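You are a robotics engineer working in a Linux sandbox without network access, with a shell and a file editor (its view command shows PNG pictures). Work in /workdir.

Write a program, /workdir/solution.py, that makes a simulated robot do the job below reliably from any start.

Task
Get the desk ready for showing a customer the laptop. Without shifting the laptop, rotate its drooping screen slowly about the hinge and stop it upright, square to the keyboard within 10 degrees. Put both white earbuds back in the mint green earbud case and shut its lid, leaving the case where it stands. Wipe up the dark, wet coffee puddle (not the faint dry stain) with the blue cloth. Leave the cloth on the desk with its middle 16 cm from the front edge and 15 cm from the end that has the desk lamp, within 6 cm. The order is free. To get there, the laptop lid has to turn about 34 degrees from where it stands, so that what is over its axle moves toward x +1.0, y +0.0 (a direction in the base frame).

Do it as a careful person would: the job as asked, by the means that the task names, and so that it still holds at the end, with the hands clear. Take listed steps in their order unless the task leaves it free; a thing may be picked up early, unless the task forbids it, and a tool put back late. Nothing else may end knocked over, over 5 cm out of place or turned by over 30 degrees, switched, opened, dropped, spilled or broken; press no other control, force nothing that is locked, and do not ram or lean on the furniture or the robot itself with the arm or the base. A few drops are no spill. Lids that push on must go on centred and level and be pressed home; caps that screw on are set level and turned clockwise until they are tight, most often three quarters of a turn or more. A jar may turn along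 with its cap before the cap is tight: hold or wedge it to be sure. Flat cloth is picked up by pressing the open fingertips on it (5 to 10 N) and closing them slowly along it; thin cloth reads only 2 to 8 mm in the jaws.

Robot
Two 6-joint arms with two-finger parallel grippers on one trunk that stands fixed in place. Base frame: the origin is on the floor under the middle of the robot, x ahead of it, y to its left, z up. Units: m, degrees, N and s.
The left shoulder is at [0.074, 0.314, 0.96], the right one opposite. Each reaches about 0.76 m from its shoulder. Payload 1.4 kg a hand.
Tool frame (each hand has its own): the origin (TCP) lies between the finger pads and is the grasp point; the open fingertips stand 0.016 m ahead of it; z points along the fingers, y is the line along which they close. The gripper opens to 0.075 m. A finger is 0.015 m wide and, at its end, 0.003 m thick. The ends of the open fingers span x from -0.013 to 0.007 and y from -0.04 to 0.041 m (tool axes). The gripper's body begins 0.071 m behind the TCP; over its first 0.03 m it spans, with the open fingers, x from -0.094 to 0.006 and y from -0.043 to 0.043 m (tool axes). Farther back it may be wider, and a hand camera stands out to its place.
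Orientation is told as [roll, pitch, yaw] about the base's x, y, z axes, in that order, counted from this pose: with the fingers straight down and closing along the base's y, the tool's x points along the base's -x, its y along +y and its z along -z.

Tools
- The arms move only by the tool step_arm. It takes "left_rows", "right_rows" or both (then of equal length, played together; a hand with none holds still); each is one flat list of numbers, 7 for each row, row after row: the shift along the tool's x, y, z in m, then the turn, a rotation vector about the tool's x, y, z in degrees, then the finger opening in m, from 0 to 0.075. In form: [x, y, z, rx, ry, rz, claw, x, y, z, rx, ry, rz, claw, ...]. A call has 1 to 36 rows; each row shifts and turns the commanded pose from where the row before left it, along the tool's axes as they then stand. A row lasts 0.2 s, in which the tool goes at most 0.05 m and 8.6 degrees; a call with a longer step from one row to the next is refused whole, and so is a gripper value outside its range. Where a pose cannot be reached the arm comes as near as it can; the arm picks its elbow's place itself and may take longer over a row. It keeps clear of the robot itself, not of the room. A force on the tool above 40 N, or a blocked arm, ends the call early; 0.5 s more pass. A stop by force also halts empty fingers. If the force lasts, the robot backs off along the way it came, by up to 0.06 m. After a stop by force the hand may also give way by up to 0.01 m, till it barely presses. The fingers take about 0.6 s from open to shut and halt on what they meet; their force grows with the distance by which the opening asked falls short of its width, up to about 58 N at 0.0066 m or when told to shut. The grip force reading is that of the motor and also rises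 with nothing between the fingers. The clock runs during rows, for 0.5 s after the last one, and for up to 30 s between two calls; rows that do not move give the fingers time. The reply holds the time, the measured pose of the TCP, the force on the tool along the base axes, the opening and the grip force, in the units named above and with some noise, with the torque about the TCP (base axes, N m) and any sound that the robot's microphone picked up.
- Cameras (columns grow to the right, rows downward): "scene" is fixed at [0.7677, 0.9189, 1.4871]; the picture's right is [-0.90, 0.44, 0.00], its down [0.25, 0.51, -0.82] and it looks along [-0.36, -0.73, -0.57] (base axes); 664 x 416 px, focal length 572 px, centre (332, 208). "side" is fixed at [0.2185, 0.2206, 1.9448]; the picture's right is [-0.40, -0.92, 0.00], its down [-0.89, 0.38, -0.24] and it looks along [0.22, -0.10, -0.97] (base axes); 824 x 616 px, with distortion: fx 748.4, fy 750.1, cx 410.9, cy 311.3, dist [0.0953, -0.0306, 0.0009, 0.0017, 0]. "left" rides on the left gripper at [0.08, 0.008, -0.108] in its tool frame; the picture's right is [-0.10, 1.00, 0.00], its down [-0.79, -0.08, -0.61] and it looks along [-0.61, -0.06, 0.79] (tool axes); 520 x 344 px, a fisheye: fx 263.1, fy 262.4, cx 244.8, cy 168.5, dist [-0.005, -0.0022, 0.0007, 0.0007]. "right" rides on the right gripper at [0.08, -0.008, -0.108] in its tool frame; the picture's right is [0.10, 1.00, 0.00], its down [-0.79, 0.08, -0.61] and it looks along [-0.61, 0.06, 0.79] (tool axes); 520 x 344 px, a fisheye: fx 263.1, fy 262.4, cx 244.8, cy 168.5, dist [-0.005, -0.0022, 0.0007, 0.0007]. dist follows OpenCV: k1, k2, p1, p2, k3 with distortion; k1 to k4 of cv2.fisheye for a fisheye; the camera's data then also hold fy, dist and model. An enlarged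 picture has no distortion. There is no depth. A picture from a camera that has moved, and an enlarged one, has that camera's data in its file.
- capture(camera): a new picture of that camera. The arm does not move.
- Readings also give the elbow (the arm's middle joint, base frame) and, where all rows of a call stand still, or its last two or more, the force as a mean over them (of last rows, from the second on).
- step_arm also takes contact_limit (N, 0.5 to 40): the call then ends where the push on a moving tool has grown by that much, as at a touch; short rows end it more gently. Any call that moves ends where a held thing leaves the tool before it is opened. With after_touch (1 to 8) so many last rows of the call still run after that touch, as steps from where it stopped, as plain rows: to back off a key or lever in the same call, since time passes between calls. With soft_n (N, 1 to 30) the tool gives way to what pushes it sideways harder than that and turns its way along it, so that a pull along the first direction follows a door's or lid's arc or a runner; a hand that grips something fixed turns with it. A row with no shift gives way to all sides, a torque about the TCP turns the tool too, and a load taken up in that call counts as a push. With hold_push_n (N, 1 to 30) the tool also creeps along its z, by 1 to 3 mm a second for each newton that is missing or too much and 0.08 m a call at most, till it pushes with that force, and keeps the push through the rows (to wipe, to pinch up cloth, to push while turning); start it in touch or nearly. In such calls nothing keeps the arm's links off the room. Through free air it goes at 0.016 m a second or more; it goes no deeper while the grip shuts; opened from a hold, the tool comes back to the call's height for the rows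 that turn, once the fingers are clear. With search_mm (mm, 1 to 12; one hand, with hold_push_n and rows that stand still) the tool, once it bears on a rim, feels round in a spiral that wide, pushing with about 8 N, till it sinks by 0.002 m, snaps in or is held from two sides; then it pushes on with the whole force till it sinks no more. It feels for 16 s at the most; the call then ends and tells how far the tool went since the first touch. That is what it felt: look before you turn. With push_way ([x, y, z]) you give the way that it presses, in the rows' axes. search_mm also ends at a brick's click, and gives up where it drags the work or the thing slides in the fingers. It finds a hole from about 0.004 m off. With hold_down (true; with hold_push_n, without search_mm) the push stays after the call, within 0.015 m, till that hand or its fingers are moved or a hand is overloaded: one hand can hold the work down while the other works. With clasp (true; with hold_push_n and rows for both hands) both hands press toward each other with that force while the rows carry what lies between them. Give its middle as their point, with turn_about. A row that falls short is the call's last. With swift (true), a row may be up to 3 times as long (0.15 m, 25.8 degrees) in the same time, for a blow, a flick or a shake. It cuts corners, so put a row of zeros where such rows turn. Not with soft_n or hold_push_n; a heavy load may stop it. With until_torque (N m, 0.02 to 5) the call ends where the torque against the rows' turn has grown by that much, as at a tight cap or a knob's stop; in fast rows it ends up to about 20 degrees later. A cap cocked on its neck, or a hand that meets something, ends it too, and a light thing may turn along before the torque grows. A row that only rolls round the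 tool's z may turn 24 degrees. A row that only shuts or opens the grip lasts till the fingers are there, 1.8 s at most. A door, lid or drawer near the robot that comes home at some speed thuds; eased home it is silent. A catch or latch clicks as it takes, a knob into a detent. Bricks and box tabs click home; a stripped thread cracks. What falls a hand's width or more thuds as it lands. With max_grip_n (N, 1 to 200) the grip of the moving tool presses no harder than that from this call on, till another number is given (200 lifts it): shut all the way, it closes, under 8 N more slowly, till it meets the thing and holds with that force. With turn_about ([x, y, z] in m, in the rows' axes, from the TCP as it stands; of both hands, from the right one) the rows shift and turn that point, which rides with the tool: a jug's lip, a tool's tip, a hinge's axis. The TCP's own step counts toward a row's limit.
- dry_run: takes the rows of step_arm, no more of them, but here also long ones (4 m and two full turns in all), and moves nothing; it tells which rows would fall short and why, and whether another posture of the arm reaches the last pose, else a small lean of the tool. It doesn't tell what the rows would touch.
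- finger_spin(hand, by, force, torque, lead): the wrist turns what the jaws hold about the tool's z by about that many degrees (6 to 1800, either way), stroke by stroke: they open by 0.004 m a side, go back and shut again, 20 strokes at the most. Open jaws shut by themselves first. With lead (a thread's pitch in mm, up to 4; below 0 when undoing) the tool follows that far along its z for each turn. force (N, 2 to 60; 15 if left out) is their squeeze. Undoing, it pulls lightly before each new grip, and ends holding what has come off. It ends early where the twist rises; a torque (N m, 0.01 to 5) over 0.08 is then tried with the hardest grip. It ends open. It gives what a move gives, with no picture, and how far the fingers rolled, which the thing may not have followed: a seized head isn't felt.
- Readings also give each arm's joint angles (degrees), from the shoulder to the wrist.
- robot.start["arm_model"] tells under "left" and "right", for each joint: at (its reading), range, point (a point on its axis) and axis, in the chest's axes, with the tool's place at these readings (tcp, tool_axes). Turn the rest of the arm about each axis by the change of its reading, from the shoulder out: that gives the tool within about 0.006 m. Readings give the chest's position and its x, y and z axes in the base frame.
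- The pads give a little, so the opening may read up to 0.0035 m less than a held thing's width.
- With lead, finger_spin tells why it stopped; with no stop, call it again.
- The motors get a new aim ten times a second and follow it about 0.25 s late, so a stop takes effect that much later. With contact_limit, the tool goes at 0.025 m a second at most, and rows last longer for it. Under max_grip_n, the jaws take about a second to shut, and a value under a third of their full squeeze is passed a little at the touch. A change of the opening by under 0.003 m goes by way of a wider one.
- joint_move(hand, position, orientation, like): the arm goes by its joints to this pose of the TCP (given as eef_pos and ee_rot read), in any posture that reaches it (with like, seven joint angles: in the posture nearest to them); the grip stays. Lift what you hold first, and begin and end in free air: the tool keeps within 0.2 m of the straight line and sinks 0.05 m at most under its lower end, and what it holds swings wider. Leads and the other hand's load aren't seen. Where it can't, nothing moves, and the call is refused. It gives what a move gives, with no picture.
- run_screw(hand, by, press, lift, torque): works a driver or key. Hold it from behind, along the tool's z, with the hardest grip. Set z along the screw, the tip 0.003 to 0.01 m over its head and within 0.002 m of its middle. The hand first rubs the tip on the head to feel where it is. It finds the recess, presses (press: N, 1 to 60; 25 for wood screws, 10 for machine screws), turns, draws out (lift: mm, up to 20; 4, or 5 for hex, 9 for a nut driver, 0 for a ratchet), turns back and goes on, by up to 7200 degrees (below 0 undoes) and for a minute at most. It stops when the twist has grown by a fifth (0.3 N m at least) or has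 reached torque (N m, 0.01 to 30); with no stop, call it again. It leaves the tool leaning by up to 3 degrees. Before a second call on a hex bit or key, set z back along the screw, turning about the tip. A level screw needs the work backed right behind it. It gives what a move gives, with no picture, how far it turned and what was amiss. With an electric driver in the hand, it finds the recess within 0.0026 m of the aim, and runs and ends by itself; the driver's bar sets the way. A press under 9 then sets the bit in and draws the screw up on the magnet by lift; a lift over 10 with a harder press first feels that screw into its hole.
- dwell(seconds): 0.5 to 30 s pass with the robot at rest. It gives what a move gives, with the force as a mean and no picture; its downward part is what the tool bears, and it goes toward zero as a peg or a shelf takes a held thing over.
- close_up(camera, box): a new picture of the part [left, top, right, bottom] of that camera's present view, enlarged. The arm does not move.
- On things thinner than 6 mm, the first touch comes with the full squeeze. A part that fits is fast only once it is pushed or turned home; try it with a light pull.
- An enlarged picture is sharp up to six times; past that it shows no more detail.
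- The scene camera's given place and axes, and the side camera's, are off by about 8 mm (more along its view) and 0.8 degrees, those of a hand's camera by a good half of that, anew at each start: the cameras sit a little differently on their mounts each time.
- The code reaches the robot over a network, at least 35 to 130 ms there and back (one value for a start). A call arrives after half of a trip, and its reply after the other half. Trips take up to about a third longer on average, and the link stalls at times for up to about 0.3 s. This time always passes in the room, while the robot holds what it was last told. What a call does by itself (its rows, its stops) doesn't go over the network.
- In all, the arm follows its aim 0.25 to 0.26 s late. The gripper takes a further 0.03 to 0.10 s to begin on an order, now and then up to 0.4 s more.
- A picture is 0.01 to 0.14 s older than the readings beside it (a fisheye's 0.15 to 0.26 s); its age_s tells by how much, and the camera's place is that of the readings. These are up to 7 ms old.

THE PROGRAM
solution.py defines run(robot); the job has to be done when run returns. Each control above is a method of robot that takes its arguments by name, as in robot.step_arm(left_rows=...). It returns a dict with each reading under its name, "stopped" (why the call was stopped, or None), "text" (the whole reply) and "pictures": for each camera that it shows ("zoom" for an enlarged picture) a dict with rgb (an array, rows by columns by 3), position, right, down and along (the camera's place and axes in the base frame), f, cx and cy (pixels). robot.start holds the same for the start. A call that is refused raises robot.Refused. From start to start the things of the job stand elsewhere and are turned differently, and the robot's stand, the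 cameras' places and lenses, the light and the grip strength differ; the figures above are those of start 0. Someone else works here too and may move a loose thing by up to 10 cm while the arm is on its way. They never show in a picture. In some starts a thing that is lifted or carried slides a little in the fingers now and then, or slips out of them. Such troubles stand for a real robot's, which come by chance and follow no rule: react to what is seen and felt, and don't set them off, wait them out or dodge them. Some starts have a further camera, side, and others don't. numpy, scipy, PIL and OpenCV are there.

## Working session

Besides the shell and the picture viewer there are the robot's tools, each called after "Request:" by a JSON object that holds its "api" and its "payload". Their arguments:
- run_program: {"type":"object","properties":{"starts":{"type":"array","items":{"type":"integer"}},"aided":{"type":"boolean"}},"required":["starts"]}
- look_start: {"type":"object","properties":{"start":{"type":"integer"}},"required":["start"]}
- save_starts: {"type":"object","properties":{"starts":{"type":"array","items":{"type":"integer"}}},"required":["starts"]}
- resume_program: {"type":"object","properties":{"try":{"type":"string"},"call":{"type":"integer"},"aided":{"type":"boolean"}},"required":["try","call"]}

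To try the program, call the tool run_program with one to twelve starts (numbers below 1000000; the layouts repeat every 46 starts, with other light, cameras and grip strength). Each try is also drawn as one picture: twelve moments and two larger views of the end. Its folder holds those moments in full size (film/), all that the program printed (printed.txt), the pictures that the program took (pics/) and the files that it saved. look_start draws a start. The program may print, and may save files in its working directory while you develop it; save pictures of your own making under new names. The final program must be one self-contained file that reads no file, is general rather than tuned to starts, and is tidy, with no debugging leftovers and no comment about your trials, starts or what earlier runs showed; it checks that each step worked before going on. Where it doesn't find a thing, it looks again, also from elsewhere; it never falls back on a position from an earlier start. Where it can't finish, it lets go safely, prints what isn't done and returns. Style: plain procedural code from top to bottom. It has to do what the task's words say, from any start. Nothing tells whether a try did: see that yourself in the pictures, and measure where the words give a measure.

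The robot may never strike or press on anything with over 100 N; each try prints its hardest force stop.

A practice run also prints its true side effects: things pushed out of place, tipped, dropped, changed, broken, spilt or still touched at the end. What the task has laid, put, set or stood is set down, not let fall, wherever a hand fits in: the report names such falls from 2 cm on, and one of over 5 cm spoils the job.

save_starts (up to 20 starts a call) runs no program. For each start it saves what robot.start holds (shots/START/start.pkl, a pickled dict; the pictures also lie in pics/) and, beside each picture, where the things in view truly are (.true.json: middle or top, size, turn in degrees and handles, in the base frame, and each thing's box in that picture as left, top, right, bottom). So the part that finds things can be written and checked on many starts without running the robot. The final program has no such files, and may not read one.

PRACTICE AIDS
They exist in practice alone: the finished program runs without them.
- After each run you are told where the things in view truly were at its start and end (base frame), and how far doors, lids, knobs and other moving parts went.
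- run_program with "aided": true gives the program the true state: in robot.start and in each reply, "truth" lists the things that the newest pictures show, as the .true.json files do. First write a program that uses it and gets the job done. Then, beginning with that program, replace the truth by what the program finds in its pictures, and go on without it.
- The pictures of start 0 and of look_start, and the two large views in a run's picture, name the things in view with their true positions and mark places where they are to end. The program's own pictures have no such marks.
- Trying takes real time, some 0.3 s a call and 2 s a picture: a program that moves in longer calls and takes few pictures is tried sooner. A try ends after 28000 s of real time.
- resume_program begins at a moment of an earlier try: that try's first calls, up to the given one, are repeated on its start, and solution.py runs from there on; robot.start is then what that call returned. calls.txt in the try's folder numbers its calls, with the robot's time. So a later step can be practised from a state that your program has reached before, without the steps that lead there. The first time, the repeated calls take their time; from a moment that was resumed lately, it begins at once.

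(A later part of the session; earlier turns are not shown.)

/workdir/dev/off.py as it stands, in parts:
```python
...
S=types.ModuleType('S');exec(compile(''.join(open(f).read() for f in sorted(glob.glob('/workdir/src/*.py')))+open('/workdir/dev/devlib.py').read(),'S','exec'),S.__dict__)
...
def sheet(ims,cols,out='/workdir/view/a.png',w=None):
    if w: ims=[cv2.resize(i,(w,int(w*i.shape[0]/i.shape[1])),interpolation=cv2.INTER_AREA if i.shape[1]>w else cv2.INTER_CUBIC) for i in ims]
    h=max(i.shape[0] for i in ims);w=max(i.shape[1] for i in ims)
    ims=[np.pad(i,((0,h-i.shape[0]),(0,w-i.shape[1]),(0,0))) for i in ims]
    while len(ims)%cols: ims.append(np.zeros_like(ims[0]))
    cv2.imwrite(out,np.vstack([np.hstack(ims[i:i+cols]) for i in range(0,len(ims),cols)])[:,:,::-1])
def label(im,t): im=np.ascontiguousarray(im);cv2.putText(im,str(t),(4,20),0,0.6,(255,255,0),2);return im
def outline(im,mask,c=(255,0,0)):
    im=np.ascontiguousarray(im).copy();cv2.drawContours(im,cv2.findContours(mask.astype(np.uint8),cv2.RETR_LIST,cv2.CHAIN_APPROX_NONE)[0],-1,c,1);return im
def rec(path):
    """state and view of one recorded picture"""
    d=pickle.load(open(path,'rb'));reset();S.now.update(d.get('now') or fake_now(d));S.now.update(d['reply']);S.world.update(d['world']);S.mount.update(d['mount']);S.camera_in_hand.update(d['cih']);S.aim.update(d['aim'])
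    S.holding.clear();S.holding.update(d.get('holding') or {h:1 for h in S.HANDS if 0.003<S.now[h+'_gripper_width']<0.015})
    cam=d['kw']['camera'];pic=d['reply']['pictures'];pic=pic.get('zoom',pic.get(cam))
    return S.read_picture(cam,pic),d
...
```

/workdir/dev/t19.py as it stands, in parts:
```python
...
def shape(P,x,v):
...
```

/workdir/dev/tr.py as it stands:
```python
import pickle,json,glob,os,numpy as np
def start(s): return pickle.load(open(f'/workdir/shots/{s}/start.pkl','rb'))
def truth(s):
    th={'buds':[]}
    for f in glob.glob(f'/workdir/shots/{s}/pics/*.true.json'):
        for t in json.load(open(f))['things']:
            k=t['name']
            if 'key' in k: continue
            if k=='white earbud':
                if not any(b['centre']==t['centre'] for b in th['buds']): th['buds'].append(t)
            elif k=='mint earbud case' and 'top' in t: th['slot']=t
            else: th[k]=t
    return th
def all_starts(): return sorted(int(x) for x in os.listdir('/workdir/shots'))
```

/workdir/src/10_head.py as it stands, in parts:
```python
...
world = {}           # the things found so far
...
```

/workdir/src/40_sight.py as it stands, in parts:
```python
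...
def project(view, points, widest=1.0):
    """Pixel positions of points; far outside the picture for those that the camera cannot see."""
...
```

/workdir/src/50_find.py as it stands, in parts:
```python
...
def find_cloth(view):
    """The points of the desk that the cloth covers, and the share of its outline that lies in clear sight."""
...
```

Request:
{"api": "run_program", "payload": {"starts": [145,107,71,64,51,49,46,89]}}

```text
start 145: the program ran to its end; ended at 366 s after 167 calls; force stops 0; side effects: none; picture: runs/027_start145/film.png
truly, at the start (base frame, m): laptop lid middle [0.604, -0.039, 0.844], turned to 55.9 degrees (shut 0.0, open 115.0); white earbud middle [0.345, -0.245, 0.755], turned -158.0 degrees; mint earbud case top [0.257, -0.424, 0.752], turned -9.0 degrees; white earbud middle [0.435, -0.269, 0.755], turned -12.0 degrees; mint earbud case lid middle [0.263, -0.379, 0.785], turned to 110.5 degrees (shut 0.0, open 125.0); folded blue wiping cloth middle [0.428, -0.477, 0.753], its own corners [[0.411, -0.37, 0.751], [0.407, -0.375, 0.753], [0.411, -0.377, 0.754], [0.416, -0.377, 0.756]], 27% lying open; desk front corner top [0.212, -0.354, 0.75], turned -135.0 degrees; marker pen middle [0.541, -0.272, 0.759], turned -129.0 degrees; mint earbud case middle [0.256, -0.427, 0.757], turned -9.0 degrees; laptop delete key middle [0.547, -0.142, 0.765], slid to -0.0 (shut 0.0, open 0.001); laptop backslash key middle [0.527, -0.116, 0.765], slid to -0.0 (shut 0.0, open 0.001); laptop backspace key middle [0.543, -0.124, 0.765], slid to -0.0 (shut 0.0, open 0.001); laptop enter key middle [0.519, -0.099, 0.765], slid to -0.0 (shut 0.0, open 0.001); laptop function twelve key middle [0.559, -0.13, 0.765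], slid to -0.0 (shut 0.0, open 0.001); earbud case ring middle [0.246, -0.466, 0.752], turned to -0.0 degrees (shut 0.0, open 100.0); laptop right arrow key middle [0.485, -0.078, 0.765], slid to -0.0 (shut 0.0, open 0.001)
truly, at the end (base frame, m): laptop lid middle [0.645, -0.08, 0.859], turned to 93.8 degrees (shut 0.0, open 115.0); white earbud middle [0.248, -0.432, 0.758], turned 33.0 degrees; mint earbud case top [0.257, -0.429, 0.752], turned -9.0 degrees; mint earbud case lid middle [0.256, -0.431, 0.773], turned to -0.0 degrees (shut 0.0, open 125.0); folded blue wiping cloth middle [0.159, -0.476, 0.766], its own corners [[0.201, -0.44, 0.751], [0.197, -0.456, 0.753], [0.203, -0.451, 0.751], [0.201, -0.466, 0.751]], 14% lying open; desk front corner top [0.212, -0.354, 0.75], turned -135.0 degrees; kitchen scale tare button middle [0.201, -0.624, 0.769], slid to -0.0 (shut 0.0, open 0.002); earbud case ring middle [0.246, -0.472, 0.752], turned to -0.0 degrees (shut 0.0, open 100.0); mint earbud case middle [0.256, -0.433, 0.757], turned -9.0 degrees; kitchen scale middle [0.297, -0.658, 0.759], turned -142.0 degrees
truly, parts that move: laptop lid turns from 0 (shut) to 115 (open) degrees: 55.9 at the start, 55.9 to 93.8 on the way, 93.8 at the end; mint earbud case lid turns from 0 (shut) to 125 (open) degrees: 110.5 at the start, -0 to 111.1 on the way, -0 at the end; laptop delete key slides from 0 (shut) to 1 (open) mm: -0 at the start, -0 to -0 on the way, -0 at the end; laptop backslash key slides from 0 (shut) to 1 (open) mm: -0 at the start, -0 to -0 on the way, -0 at the end; laptop backspace key slides from 0 (shut) to 1 (open) mm: -0 at the start, -0 to -0 on the way, -0 at the end; laptop enter key slides from 0 (shut) to 1 (open) mm: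 -0 at the start, -0 to -0 on the way, -0 at the end; laptop function twelve key slides from 0 (shut) to 1 (open) mm: -0 at the start, -0 to -0 on the way, -0 at the end; earbud case ring turns from 0 (shut) to 100 (open) degrees: -0 at the start, -0 to 5.2 on the way, -0 at the end

start 107: the program ran to its end; ended at 506 s after 256 calls; force stops 0; side effects: none; picture: runs/027_start107/film.png
truly, at the start (base frame, m): laptop lid middle [0.569, -0.074, 0.844], turned to 55.9 degrees (shut 0.0, open 115.0); white earbud middle [0.229, -0.286, 0.755], turned 116.0 degrees; mint earbud case top [0.284, -0.417, 0.752], turned 131.0 degrees; white earbud middle [0.423, -0.32, 0.755], turned -21.0 degrees; mint earbud case lid middle [0.25, -0.446, 0.785], turned to 110.5 degrees (shut 0.0, open 125.0); folded blue wiping cloth middle [0.392, -0.513, 0.753], its own corners [[0.376, -0.406, 0.751], [0.371, -0.411, 0.753], [0.375, -0.413, 0.754], [0.38, -0.413, 0.756]], 27% lying open; desk front corner top [0.177, -0.389, 0.75], turned -135.0 degrees; marker pen middle [0.506, -0.308, 0.759], turned -129.0 degrees; earbud case ring middle [0.32, -0.392, 0.752], turned to -0.0 degrees (shut 0.0, open 100.0); laptop delete key middle [0.512, -0.177, 0.765], slid to -0.0 (shut 0.0, open 0.001); mint earbud case middle [0.287, -0.415, 0.757], turned 131.0 degrees; laptop backslash key middle [0.492, -0.151, 0.765], slid to -0.0 (shut 0.0, open 0.001); laptop backspace key middle [0.507, -0.16, 0.765], slid to -0.0 (shut 0.0, open 0.001); laptop function twelve key middle [0.524, -0.165, 0.765], slid to -0.0 (shut 0.0, open 0.001); laptop enter key middle [0.483, -0.135, 0.765], slid to -0.0 (shut 0.0, open 0.001); laptop right arrow key middle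 [0.45, -0.113, 0.765], slid to -0.0 (shut 0.0, open 0.001)
truly, at the end (base frame, m): laptop lid middle [0.602, -0.107, 0.859], turned to 86.6 degrees (shut 0.0, open 115.0); white earbud middle [0.279, -0.415, 0.758], turned 17.0 degrees; mint earbud case top [0.288, -0.414, 0.752], turned 131.0 degrees; white earbud middle [0.294, -0.414, 0.758], turned -161.0 degrees; mint earbud case lid middle [0.289, -0.414, 0.773], turned to -0.0 degrees (shut 0.0, open 125.0); folded blue wiping cloth middle [0.065, -0.535, 0.765], its own corners [[0.035, -0.484, 0.751], [0.047, -0.506, 0.757], [0.053, -0.503, 0.753], [0.096, -0.52, 0.756]], 13% lying open; desk front corner top [0.177, -0.389, 0.75], turned -135.0 degrees; kitchen scale tare button middle [0.165, -0.659, 0.769], slid to -0.0 (shut 0.0, open 0.002)
truly, parts that move: laptop lid turns from 0 (shut) to 115 (open) degrees: 55.9 at the start, 55.9 to 86.6 on the way, 86.6 at the end; mint earbud case lid turns from 0 (shut) to 125 (open) degrees: 110.5 at the start, 0 to 110.6 on the way, -0 at the end; earbud case ring turns from 0 (shut) to 100 (open) degrees: -0 at the start, -0 to 0.2 on the way, -0 at the end; laptop delete key slides from 0 (shut) to 1 (open) mm: -0 at the start, -0 to -0 on the way, -0 at the end; laptop backslash key slides from 0 (shut) to 1 (open) mm: -0 at the start, -0 to -0 on the way, -0 at the end; laptop backspace key slides from 0 (shut) to 1 (open) mm: -0 at the start, -0 to -0 on the way, -0 at the end; laptop function twelve key slides from 0 (shut) to 1 (open) mm: -0 at the start, -0 to -0 on the way, -0 at the end; laptop enter key slides from 0 (shut) to 1 (open) mm: -0 at the start, -0 to -0 on the way, -0 at the end
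Not done: wiping up the puddle and putting the cloth by (0 cm2 of coffee show and the cloth lies 6 cm off its place (the cloth is no longer where it was)).

start 71: the program ran to its end; ended at 653 s after 241 calls; force stops 0; side effects: none; picture: runs/027_start71/film.png
truly, at the start (base frame, m): laptop lid middle [0.505, 0.45, 0.844], turned to 55.9 degrees (shut 0.0, open 115.0); white earbud middle [0.498, 0.107, 0.755], turned -147.0 degrees; mint earbud case top [0.439, 0.088, 0.752], turned 11.0 degrees; white earbud middle [0.54, 0.156, 0.755], turned 99.0 degrees; mint earbud case lid middle [0.431, 0.132, 0.785], turned to 110.5 degrees (shut 0.0, open 125.0); folded blue wiping cloth middle [0.69, 0.015, 0.753], its own corners [[0.603, 0.079, 0.751], [0.603, 0.072, 0.753], [0.607, 0.074, 0.754], [0.611, 0.077, 0.756]], 27% lying open; desk front corner top [0.45, -0.05, 0.75], turned -90.0 degrees; laptop control key middle [0.452, 0.562, 0.765], slid to -0.0 (shut 0.0, open 0.001); laptop fn key middle [0.452, 0.545, 0.765], slid to -0.0 (shut 0.0, open 0.001); laptop sys key middle [0.452, 0.528, 0.765], slid to -0.0 (shut 0.0, open 0.001); laptop alt key middle [0.452, 0.512, 0.765], slid to -0.0 (shut 0.0, open 0.001); laptop shift key middle [0.469, 0.554, 0.765], slid to -0.0 (shut 0.0, open 0.001); kitchen scale tare button middle [0.633, -0.249, 0.769], slid to -0.0 (shut 0.0, open 0.002); laptop z key middle [0.469, 0.528, 0.765], slid to -0.0 (shut 0.0, open 0.001); laptop x key middle [0.469, 0.512, 0.765], slid to -0.0 (shut 0.0, open 0.001); laptop caps key middle [0.487, 0.558, 0.765], slid to -0.0 (shut 0.0, open 0.001)
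truly, at the end (base frame, m): laptop lid middle [0.558, 0.45, 0.859], turned to 90.6 degrees (shut 0.0, open 115.0); white earbud middle [0.442, 0.081, 0.758], turned -34.0 degrees; mint earbud case top [0.437, 0.083, 0.752], turned 9.0 degrees; white earbud middle [0.431, 0.088, 0.758], turned 146.0 degrees; mint earbud case lid middle [0.437, 0.081, 0.773], turned to -0.0 degrees (shut 0.0, open 125.0); folded blue wiping cloth middle [0.472, -0.186, 0.768], its own corners [[0.414, -0.129, 0.76], [0.413, -0.132, 0.768], [0.414, -0.127, 0.769], [0.421, -0.125, 0.772]], 12% lying open; desk front corner top [0.45, -0.05, 0.75], turned -90.0 degrees; laptop control key middle [0.452, 0.562, 0.765], slid to -0.0 (shut 0.0, open 0.001); laptop fn key middle [0.452, 0.545, 0.765], slid to -0.0 (shut 0.0, open 0.001); laptop sys key middle [0.452, 0.528, 0.765], slid to -0.0 (shut 0.0, open 0.001); laptop alt key middle [0.452, 0.512, 0.765], slid to -0.0 (shut 0.0, open 0.001); laptop shift key middle [0.469, 0.554, 0.765], slid to -0.0 (shut 0.0, open 0.001); laptop space key middle [0.452, 0.462, 0.765], slid to -0.0 (shut 0.0, open 0.001); laptop z key middle [0.469, 0.528, 0.765], slid to -0.0 (shut 0.0, open 0.001); laptop x key middle [0.47, 0.512, 0.765], slid to -0.0 (shut 0.0, open 0.001); laptop c key middle [0.47, 0.496, 0.765], slid to -0.0 (shut 0.0, open 0.001)
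truly, parts that move: laptop lid turns from 0 (shut) to 115 (open) degrees: 55.9 at the start, 55.9 to 90.6 on the way, 90.6 at the end; mint earbud case lid turns from 0 (shut) to 125 (open) degrees: 110.5 at the start, -0 to 110.7 on the way, -0 at the end; laptop control key slides from 0 (shut) to 1 (open) mm: -0 at the start, -0 to -0 on the way, -0 at the end; laptop fn key slides from 0 (shut) to 1 (open) mm: -0 at the start, -0 to -0 on the way, -0 at the end; laptop sys key slides from 0 (shut) to 1 (open) mm: -0 at the start, -0 to -0 on the way, -0 at the end; laptop alt key slides from 0 (shut) to 1 (open) mm: -0 at the start, -0 to -0 on the way, -0 at the end; laptop shift key slides from 0 (shut) to 1 (open) mm: -0 at the start, -0 to -0 on the way, -0 at the end; kitchen scale tare button slides from 0 (shut) to 2 (open) mm: -0 at the start, -0 to -0 on the way, -0 at the end

start 64: the program ran to its end; ended at 351 s after 162 calls; force stops 0; side effects: none; picture: runs/027_start64/film.png
truly, at the start (base frame, m): laptop lid middle [0.555, 0.45, 0.844], turned to 55.9 degrees (shut 0.0, open 115.0); white earbud middle [0.411, 0.074, 0.755], turned -89.0 degrees; mint earbud case top [0.529, -0.104, 0.752], turned -117.0 degrees; white earbud middle [0.621, 0.152, 0.755], turned 179.0 degrees; mint earbud case lid middle [0.569, -0.124, 0.785], turned to 110.5 degrees (shut 0.0, open 125.0); folded blue wiping cloth middle [0.74, 0.015, 0.753], its own corners [[0.653, 0.079, 0.751], [0.653, 0.072, 0.753], [0.657, 0.074, 0.754], [0.661, 0.077, 0.756]], 27% lying open; desk front corner top [0.5, -0.05, 0.75], turned -90.0 degrees; laptop control key middle [0.502, 0.562, 0.765], slid to -0.0 (shut 0.0, open 0.001); laptop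 fn key middle [0.502, 0.545, 0.765], slid to -0.0 (shut 0.0, open 0.001); laptop sys key middle [0.502, 0.528, 0.765], slid to -0.0 (shut 0.0, open 0.001); laptop alt key middle [0.502, 0.512, 0.765], slid to -0.0 (shut 0.0, open 0.001); laptop shift key middle [0.519, 0.554, 0.765], slid to -0.0 (shut 0.0, open 0.001); laptop z key middle [0.519, 0.528, 0.765], slid to -0.0 (shut 0.0, open 0.001); mint earbud case middle [0.526, -0.102, 0.757], turned -117.0 degrees; laptop x key middle [0.519, 0.512, 0.765], slid to -0.0 (shut 0.0, open 0.001); earbud case ring middle [0.492, -0.081, 0.752], turned to -0.0 degrees (shut 0.0, open 100.0)
truly, at the end (base frame, m): laptop lid middle [0.608, 0.45, 0.859], turned to 90.7 degrees (shut 0.0, open 115.0); white earbud middle [0.524, -0.089, 0.757], turned -106.0 degrees; mint earbud case top [0.516, -0.096, 0.752], turned -118.0 degrees; white earbud middle [0.513, -0.101, 0.757], turned -119.0 degrees; mint earbud case lid middle [0.515, -0.096, 0.772], turned to -0.0 degrees (shut 0.0, open 125.0); folded blue wiping cloth middle [0.533, -0.183, 0.763], its own corners [[0.464, -0.157, 0.753], [0.474, -0.142, 0.752], [0.48, -0.139, 0.751], [0.484, -0.132, 0.751]], 15% lying open; desk front corner top [0.5, -0.05, 0.75], turned -90.0 degrees; laptop control key middle [0.502, 0.562, 0.765], slid to -0.0 (shut 0.0, open 0.001); laptop fn key middle [0.502, 0.545, 0.765], slid to -0.0 (shut 0.0, open 0.001); laptop sys key middle [0.502, 0.528, 0.765], slid to -0.0 (shut 0.0, open 0.001); laptop alt key middle [0.502, 0.512, 0.765], slid to -0.0 (shut 0.0, open 0.001)
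truly, parts that move: laptop lid turns from 0 (shut) to 115 (open) degrees: 55.9 at the start, 55.9 to 90.7 on the way, 90.7 at the end; mint earbud case lid turns from 0 (shut) to 125 (open) degrees: 110.5 at the start, -0 to 110.9 on the way, -0 at the end; laptop control key slides from 0 (shut) to 1 (open) mm: -0 at the start, -0 to -0 on the way, -0 at the end; laptop fn key slides from 0 (shut) to 1 (open) mm: -0 at the start, -0 to -0 on the way, -0 at the end; laptop sys key slides from 0 (shut) to 1 (open) mm: -0 at the start, -0 to -0 on the way, -0 at the end; laptop alt key slides from 0 (shut) to 1 (open) mm: -0 at the start, -0 to -0 on the way, -0 at the end; laptop shift key slides from 0 (shut) to 1 (open) mm: -0 at the start, -0 to -0 on the way, -0 at the end; laptop z key slides from 0 (shut) to 1 (open) mm: -0 at the start, -0 to -0 on the way, -0 at the end

start 51: the program ran to its end; ended at 590 s after 259 calls; force stops 0; side effects: cloth was laid on the spill, not wiped over it; picture: runs/027_start51/film.png
truly, at the start (base frame, m): laptop lid middle [0.555, 0.35, 0.844], turned to 55.9 degrees (shut 0.0, open 115.0); white earbud middle [0.452, -0.133, 0.755], turned -31.0 degrees; mint earbud case top [0.515, -0.215, 0.752], turned 123.0 degrees; white earbud middle [0.615, 0.022, 0.755], turned -98.0 degrees; mint earbud case lid middle [0.477, -0.239, 0.785], turned to 110.5 degrees (shut 0.0, open 125.0); folded blue wiping cloth middle [0.74, -0.085, 0.753], its own corners [[0.653, -0.021, 0.751], [0.653, -0.028, 0.753], [0.657, -0.026, 0.754], [0.661, -0.023, 0.756]], 27% lying open; desk front corner top [0.5, -0.15, 0.75], turned -90.0 degrees; mint earbud case middle [0.518, -0.213, 0.757], turned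 123.0 degrees; laptop control key middle [0.502, 0.462, 0.765], slid to -0.0 (shut 0.0, open 0.001); laptop fn key middle [0.502, 0.445, 0.765], slid to -0.0 (shut 0.0, open 0.001); laptop sys key middle [0.502, 0.428, 0.765], slid to -0.0 (shut 0.0, open 0.001); laptop shift key middle [0.519, 0.454, 0.765], slid to -0.0 (shut 0.0, open 0.001); laptop alt key middle [0.502, 0.412, 0.765], slid to -0.0 (shut 0.0, open 0.001); earbud case ring middle [0.554, -0.195, 0.752], turned to -0.0 degrees (shut 0.0, open 100.0); laptop z key middle [0.519, 0.428, 0.765], slid to -0.0 (shut 0.0, open 0.001); laptop caps key middle [0.537, 0.458, 0.765], slid to -0.0 (shut 0.0, open 0.001)
truly, at the end (base frame, m): laptop lid middle [0.608, 0.35, 0.859], turned to 90.5 degrees (shut 0.0, open 115.0); white earbud middle [0.522, -0.208, 0.758], turned 170.0 degrees; mint earbud case top [0.518, -0.212, 0.752], turned 123.0 degrees; white earbud middle [0.508, -0.215, 0.758], turned -8.0 degrees; mint earbud case lid middle [0.519, -0.211, 0.773], turned to -0.0 degrees (shut 0.0, open 125.0); folded blue wiping cloth middle [0.745, -0.083, 0.753], its own corners [[0.657, -0.02, 0.751], [0.657, -0.027, 0.753], [0.661, -0.026, 0.754], [0.665, -0.022, 0.756]], 27% lying open; desk front corner top [0.5, -0.15, 0.75], turned -90.0 degrees; laptop control key middle [0.502, 0.462, 0.765], slid to -0.0 (shut 0.0, open 0.001); laptop fn key middle [0.502, 0.445, 0.765], slid to -0.0 (shut 0.0, open 0.001); laptop sys key middle [0.502, 0.428, 0.765], slid to -0.0 (shut 0.0, open 0.001)
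truly, parts that move: laptop lid turns from 0 (shut) to 115 (open) degrees: 55.9 at the start, 55.9 to 90.5 on the way, 90.5 at the end; mint earbud case lid turns from 0 (shut) to 125 (open) degrees: 110.5 at the start, -0 to 110.6 on the way, -0 at the end; laptop control key slides from 0 (shut) to 1 (open) mm: -0 at the start, -0 to -0 on the way, -0 at the end; laptop fn key slides from 0 (shut) to 1 (open) mm: -0 at the start, -0 to -0 on the way, -0 at the end; laptop sys key slides from 0 (shut) to 1 (open) mm: -0 at the start, -0 to -0 on the way, -0 at the end; laptop shift key slides from 0 (shut) to 1 (open) mm: -0 at the start, -0 to -0 on the way, -0 at the end; laptop alt key slides from 0 (shut) to 1 (open) mm: -0 at the start, -0 to -0 on the way, -0 at the end; earbud case ring turns from 0 (shut) to 100 (open) degrees: -0 at the start, -0 to 0.3 on the way, -0 at the end
Not done: wiping up the puddle and putting the cloth by (63 cm2 of coffee show and the cloth lies 25 cm off its place (None)).

start 49: the program ran to its end; ended at 349 s after 163 calls; force stops 0; side effects: none; picture: runs/027_start49/film.png
truly, at the start (base frame, m): laptop lid middle [0.555, 0.35, 0.844], turned to 55.9 degrees (shut 0.0, open 115.0); white earbud middle [0.523, 0.045, 0.755], turned 170.0 degrees; mint earbud case top [0.495, -0.154, 0.752], turned -132.0 degrees; white earbud middle [0.567, 0.087, 0.755], turned -132.0 degrees; mint earbud case lid middle [0.528, -0.184, 0.785], turned to 110.5 degrees (shut 0.0, open 125.0); folded blue wiping cloth middle [0.74, -0.085, 0.753], its own corners [[0.653, -0.021, 0.751], [0.653, -0.028, 0.753], [0.657, -0.026, 0.754], [0.661, -0.023, 0.756]], 27% lying open; desk front corner top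 [0.5, -0.15, 0.75], turned -90.0 degrees; mint earbud case middle [0.492, -0.152, 0.757], turned -132.0 degrees; earbud case ring middle [0.465, -0.122, 0.752], turned to -0.0 degrees (shut 0.0, open 100.0); laptop control key middle [0.502, 0.462, 0.765], slid to -0.0 (shut 0.0, open 0.001); laptop fn key middle [0.502, 0.445, 0.765], slid to -0.0 (shut 0.0, open 0.001); laptop sys key middle [0.502, 0.428, 0.765], slid to -0.0 (shut 0.0, open 0.001); laptop shift key middle [0.519, 0.454, 0.765], slid to -0.0 (shut 0.0, open 0.001); laptop alt key middle [0.502, 0.412, 0.765], slid to -0.0 (shut 0.0, open 0.001); laptop z key middle [0.519, 0.428, 0.765], slid to -0.0 (shut 0.0, open 0.001); laptop caps key middle [0.537, 0.458, 0.765], slid to -0.0 (shut 0.0, open 0.001)
truly, at the end (base frame, m): laptop lid middle [0.611, 0.35, 0.859], turned to 92.8 degrees (shut 0.0, open 115.0); white earbud middle [0.486, -0.166, 0.758], turned 54.0 degrees; mint earbud case top [0.493, -0.152, 0.752], turned -132.0 degrees; white earbud middle [0.496, -0.152, 0.758], turned -139.0 degrees; mint earbud case lid middle [0.492, -0.151, 0.773], turned to -0.0 degrees (shut 0.0, open 125.0); folded blue wiping cloth middle [0.505, -0.268, 0.766], its own corners [[0.445, -0.242, 0.751], [0.439, -0.254, 0.753], [0.436, -0.255, 0.754], [0.438, -0.251, 0.76]], 12% lying open; desk front corner top [0.5, -0.15, 0.75], turned -90.0 degrees
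truly, parts that move: laptop lid turns from 0 (shut) to 115 (open) degrees: 55.9 at the start, 55.9 to 92.8 on the way, 92.8 at the end; mint earbud case lid turns from 0 (shut) to 125 (open) degrees: 110.5 at the start, -0 to 110.7 on the way, -0 at the end; earbud case ring turns from 0 (shut) to 100 (open) degrees: -0 at the start, -0 to 1.7 on the way, -0 at the end; laptop control key slides from 0 (shut) to 1 (open) mm: -0 at the start, -0 to -0 on the way, -0 at the end; laptop fn key slides from 0 (shut) to 1 (open) mm: -0 at the start, -0 to -0 on the way, -0 at the end; laptop sys key slides from 0 (shut) to 1 (open) mm: -0 at the start, -0 to -0 on the way, -0 at the end; laptop shift key slides from 0 (shut) to 1 (open) mm: -0 at the start, -0 to -0 on the way, -0 at the end; laptop alt key slides from 0 (shut) to 1 (open) mm: -0 at the start, -0 to -0 on the way, -0 at the end

start 46: the program ran to its end; ended at 357 s after 171 calls; force stops 0; side effects: none; picture: runs/027_start46/film.png
truly, at the start (base frame, m): laptop lid middle [0.555, 0.4, 0.844], turned to 55.9 degrees (shut 0.0, open 115.0); white earbud middle [0.412, -0.053, 0.755], turned -67.0 degrees; mint earbud case top [0.482, 0.02, 0.752], turned -97.0 degrees; white earbud middle [0.633, 0.035, 0.755], turned -179.0 degrees; mint earbud case lid middle [0.526, 0.015, 0.785], turned to 110.5 degrees (shut 0.0, open 125.0); folded blue wiping cloth middle [0.74, -0.035, 0.753], its own corners [[0.653, 0.029, 0.751], [0.653, 0.022, 0.753], [0.657, 0.024, 0.754], [0.661, 0.027, 0.756]], 27% lying open; desk front corner top [0.5, -0.1, 0.75], turned -90.0 degrees; laptop control key middle [0.502, 0.512, 0.765], slid to -0.0 (shut 0.0, open 0.001); laptop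 fn key middle [0.502, 0.495, 0.765], slid to -0.0 (shut 0.0, open 0.001); laptop sys key middle [0.502, 0.478, 0.765], slid to -0.0 (shut 0.0, open 0.001); laptop alt key middle [0.502, 0.462, 0.765], slid to -0.0 (shut 0.0, open 0.001); laptop shift key middle [0.519, 0.504, 0.765], slid to -0.0 (shut 0.0, open 0.001); laptop z key middle [0.519, 0.478, 0.765], slid to -0.0 (shut 0.0, open 0.001); laptop x key middle [0.519, 0.462, 0.765], slid to -0.0 (shut 0.0, open 0.001); laptop caps key middle [0.537, 0.508, 0.765], slid to -0.0 (shut 0.0, open 0.001); laptop a key middle [0.537, 0.486, 0.765], slid to -0.0 (shut 0.0, open 0.001)
truly, at the end (base frame, m): laptop lid middle [0.611, 0.4, 0.859], turned to 92.5 degrees (shut 0.0, open 115.0); white earbud middle [0.485, 0.03, 0.758], turned -99.0 degrees; mint earbud case top [0.478, 0.02, 0.752], turned -97.0 degrees; white earbud middle [0.479, 0.012, 0.758], turned -123.0 degrees; mint earbud case lid middle [0.477, 0.02, 0.773], turned to -0.0 degrees (shut 0.0, open 125.0); folded blue wiping cloth middle [0.508, -0.226, 0.762], its own corners [[0.456, -0.161, 0.753], [0.454, -0.169, 0.765], [0.457, -0.169, 0.767], [0.462, -0.167, 0.77]], 17% lying open; desk front corner top [0.5, -0.1, 0.75], turned -90.0 degrees; laptop control key middle [0.502, 0.512, 0.765], slid to -0.0 (shut 0.0, open 0.001); laptop fn key middle [0.502, 0.495, 0.765], slid to -0.0 (shut 0.0, open 0.001)
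truly, parts that move: laptop lid turns from 0 (shut) to 115 (open) degrees: 55.9 at the start, 55.9 to 92.5 on the way, 92.5 at the end; mint earbud case lid turns from 0 (shut) to 125 (open) degrees: 110.5 at the start, -0 to 110.7 on the way, -0 at the end; laptop control key slides from 0 (shut) to 1 (open) mm: -0 at the start, -0 to -0 on the way, -0 at the end; laptop fn key slides from 0 (shut) to 1 (open) mm: -0 at the start, -0 to -0 on the way, -0 at the end; laptop sys key slides from 0 (shut) to 1 (open) mm: -0 at the start, -0 to -0 on the way, -0 at the end; laptop alt key slides from 0 (shut) to 1 (open) mm: -0 at the start, -0 to -0 on the way, -0 at the end; laptop shift key slides from 0 (shut) to 1 (open) mm: -0 at the start, -0 to -0 on the way, -0 at the end; laptop z key slides from 0 (shut) to 1 (open) mm: -0 at the start, -0 to -0 on the way, -0 at the end

start 89: the program ran to its end; ended at 363 s after 176 calls; force stops 0; side effects: none; picture: runs/027_start89/film.png
truly, at the start (base frame, m): laptop lid middle [0.555, 0.4, 0.844], turned to 55.9 degrees (shut 0.0, open 115.0); white earbud middle [0.552, -0.045, 0.755], turned 86.0 degrees; mint earbud case top [0.468, -0.076, 0.752], turned -167.0 degrees; white earbud middle [0.597, 0.003, 0.755], turned 105.0 degrees; mint earbud case lid middle [0.478, -0.12, 0.785], turned to 110.5 degrees (shut 0.0, open 125.0); folded blue wiping cloth middle [0.74, -0.035, 0.753], its own corners [[0.653, 0.029, 0.751], [0.653, 0.022, 0.753], [0.657, 0.024, 0.754], [0.661, 0.027, 0.756]], 27% lying open; desk front corner top [0.5, -0.1, 0.75], turned -90.0 degrees; laptop control key middle [0.502, 0.512, 0.765], slid to -0.0 (shut 0.0, open 0.001); laptop fn key middle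 [0.502, 0.495, 0.765], slid to -0.0 (shut 0.0, open 0.001); laptop sys key middle [0.502, 0.478, 0.765], slid to -0.0 (shut 0.0, open 0.001); laptop alt key middle [0.502, 0.462, 0.765], slid to -0.0 (shut 0.0, open 0.001); laptop shift key middle [0.519, 0.504, 0.765], slid to -0.0 (shut 0.0, open 0.001); laptop z key middle [0.519, 0.478, 0.765], slid to -0.0 (shut 0.0, open 0.001); laptop x key middle [0.519, 0.462, 0.765], slid to -0.0 (shut 0.0, open 0.001); laptop caps key middle [0.537, 0.508, 0.765], slid to -0.0 (shut 0.0, open 0.001); mint earbud case middle [0.467, -0.072, 0.757], turned -167.0 degrees
truly, at the end (base frame, m): laptop lid middle [0.609, 0.4, 0.859], turned to 91.7 degrees (shut 0.0, open 115.0); white earbud middle [0.463, -0.076, 0.758], turned 13.0 degrees; mint earbud case top [0.467, -0.075, 0.752], turned -167.0 degrees; white earbud middle [0.483, -0.075, 0.758], turned 9.0 degrees; mint earbud case lid middle [0.467, -0.073, 0.773], turned to -0.0 degrees (shut 0.0, open 125.0); folded blue wiping cloth middle [0.51, -0.238, 0.765], its own corners [[0.447, -0.244, 0.751], [0.45, -0.231, 0.752], [0.457, -0.229, 0.751], [0.464, -0.217, 0.751]], 14% lying open; desk front corner top [0.5, -0.1, 0.75], turned -90.0 degrees; laptop control key middle [0.502, 0.512, 0.765], slid to -0.0 (shut 0.0, open 0.001); laptop fn key middle [0.502, 0.495, 0.765], slid to -0.0 (shut 0.0, open 0.001)
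truly, parts that move: laptop lid turns from 0 (shut) to 115 (open) degrees: 55.9 at the start, 55.9 to 91.7 on the way, 91.7 at the end; mint earbud case lid turns from 0 (shut) to 125 (open) degrees: 110.5 at the start, -0 to 110.6 on the way, -0 at the end; laptop control key slides from 0 (shut) to 1 (open) mm: -0 at the start, -0 to -0 on the way, -0 at the end; laptop fn key slides from 0 (shut) to 1 (open) mm: -0 at the start, -0 to -0 on the way, -0 at the end; laptop sys key slides from 0 (shut) to 1 (open) mm: -0 at the start, -0 to -0 on the way, -0 at the end; laptop alt key slides from 0 (shut) to 1 (open) mm: -0 at the start, -0 to -0 on the way, -0 at the end; laptop shift key slides from 0 (shut) to 1 (open) mm: -0 at the start, -0 to -0 on the way, -0 at the end; laptop z key slides from 0 (shut) to 1 (open) mm: -0 at the start, -0 to -0 on the way, -0 at the end
```

```bash
cd /workdir; f(){ sed -n '/heard: click/,$p' runs/027_start$1/log.txt | grep -v "settle\|see_\|False" | cut -c1-140 | head -$2; }; head -1 runs/027_start51/log.txt; f 51 20; echo; head -1 runs/027_start107/log.txt; f 107 34
```

```text
5 #3 get_ready at=353.1 -420.8 750.0 ya=-1.91 [-1.3 -0.4 -0.3] [-3.  -0.2  8.8]
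222 #29 heard: click
238 #31 find_puddle scene [ 98.5 522. ] area 46
238 #32 find_cloth scene [383.2 345.2] area 217 share 0.78
244 #33 find_cloth right [322.6 363.4] area 100 share 0.62
247 #34 find_cloth right [338.9 321.2] area 178 share 1.00
251 #35 come_over_cloth right [12. 24.  0.]
257 #35 touch_down drag_cloth r want [ 671.  -120.8  769.9] err [-14.4  -4.  -17.3] F [-3.2, -1.7, 10.4]
262 #35 drag_cloth right az -74 tilt 0 lean 30
270 #36 find_cloth scene [383.5 345.3] area 218 share 0.78
277 #37 find_cloth right [336.4 321.7] area 175 share 0.79
278 #38 find_cloth right [337.8 322. ] area 178 share 1.00
285 #40 look_for_coffee scene [ 99.4 523.4] area 63.5
294 #41 come_over_cloth right [18. 30.  0.]
300 #41 touch_down drag_cloth r want [ 669.9 -120.1  769.9] err [-14.3  -3.7 -17.1] F [-7.8, -3.0, 8.8]
305 #41 drag_cloth right az -74 tilt 0 lean 30
313 #42 find_cloth scene [383.2 345.2] area 217 share 0.78
320 #43 find_cloth right [337.1 322.1] area 174 share 0.80
321 #44 find_cloth right [337.7 321.3] area 181 share 1.00
328 #46 look_for_coffee scene [ 99.4 523.4] area 63.5
338 #47 come_over_cloth right [30.  0.  0.]

4 #3 get_ready at=-120.6 -468.5 750.0 ya=-45 [ 0.7  2.6 -2.4] [-4.7 -0.3  1.9]
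226 #29 heard: click
262 #33 find_puddle scene [ 94.4 516.9] area 49
262 #34 find_cloth scene [381.3 334.6] area 235 share 0.89
269 #36 find_cloth right [358.  337.4] area 199 share 0.78
272 #37 come_over_cloth right [-24.  24.   0.]
279 #37 touch_down pinch_cloth r want [ 356.5 -473.9  772.8] err [ -7.4   4.  -14.2] F [-2.2, 1.4, 12.8]
291 #37 pinch_cloth right w 0.0065
308 #37 touch_down wipe r want [ 319.  -184.   785.4] err [ -7.1  -2.3 -15.2] F [-3.2, -0.9, 11.5]
331 #37 wipe right az 117 tilt 18 lean 0
341 #39 look_for_coffee scene [124.3 487.9] area 1.4
357 #39 touch_down wipe r want [ 304.3 -227.3  784.8] err [-16.8  -5.4 -19.7] F [-3.7, -1.3, 15.3]
372 #39 wipe right az 64 tilt 24 lean 0
379 #41 look_for_coffee scene 0 area 0.0
387 #41 touch_down lay_cloth r want [  95.1 -525.   785.5] err [-2.   1.1  1.8] F [-1.0, 0.5, 5.7]
393 #41 lay_cloth right az -64 tilt -12 lean -0 tip [168.7 134. ]
396 #42 find_cloth scene [195.9  77.8] area 114 share 1.00
396 #44 look_for_coffee scene 0 area 0.0
402 #45 TROUBLE in  pinch_cloth : the cloth is no longer where it was
406 #46 find_cloth scene [196.   77.9] area 114 share 1.00
406 #48 look_for_coffee scene 0 area 0.0
411 #49 TROUBLE in  pinch_cloth : the cloth is no longer where it was
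415 #50 find_cloth scene [195.8  78.2] area 116 share 1.00
415 #52 look_for_coffee scene 0 area 0.0
420 #53 TROUBLE in  pinch_cloth : the cloth is no longer where it was
424 #54 find_cloth scene [195.8  78.3] area 116 share 1.00
424 #56 look_for_coffee scene 0 area 0.0
430 #57 come_over_cloth right [36. 12.  0.]
436 #57 touch_down pinch_cloth r want [ 103.9 -536.7  772.8] err [-2.4 10.6 -1.9] F [-2.7, 0.8, 16.1]
441 #57 TROUBLE in pinch_cloth send : what the right hand held slipped out
450 #57 pinch_cloth right w 0.009
460 #57 touch_down lay_cloth r want [  95.1 -525.   785.5] err [-3.2 -0.2 -0.3] F [0.1, 0.1, 7.1]
466 #57 lay_cloth right az -64 tilt -12 lean -0 tip [168.7 134. ]
469 #58 find_cloth scene [157.2  86.6] area 105 share 0.95
472 #59 find_cloth right [176.5 124. ] area 82 share 0.64
```

```bash
cd /workdir/dev && cat > t25.py <<'EOF'
from off import *
# t25.py run:id ... cloth detections, whole picture
ims=[]
for a in sys.argv[1:]:
    r,i=a.split(':');v,d=rec(f'/workdir/runs/{r}/rec{int(i):03d}.pkl');c,sh=S.find_cloth(v)
    im=outline(v['rgb'],v['clear'])
    for pts,col in((c,(0,255,0)),(S.world.get('cloth'),(255,255,0))):
        if pts is None: continue
        m=np.zeros(im.shape[:2],np.uint8);u=np.int32(S.project(v,pts));m[u[:,1].clip(0,m.shape[0]-1),u[:,0].clip(0,m.shape[1]-1)]=1;m=cv2.morphologyEx(m,cv2.MORPH_CLOSE,np.ones((9,9)));im=outline(im,m,col)
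    ims.append(label(im,f'{a[4:]} {v["camera"]} {sh:.2f} {0 if c is None else len(c)*.09:.0f}'))
sheet(ims,3,w=500)
EOF
python3 t25.py 027_start51:{32,34,35} 027_start107:{34,36,37,42,45,57}
```

```text
(no output)
```

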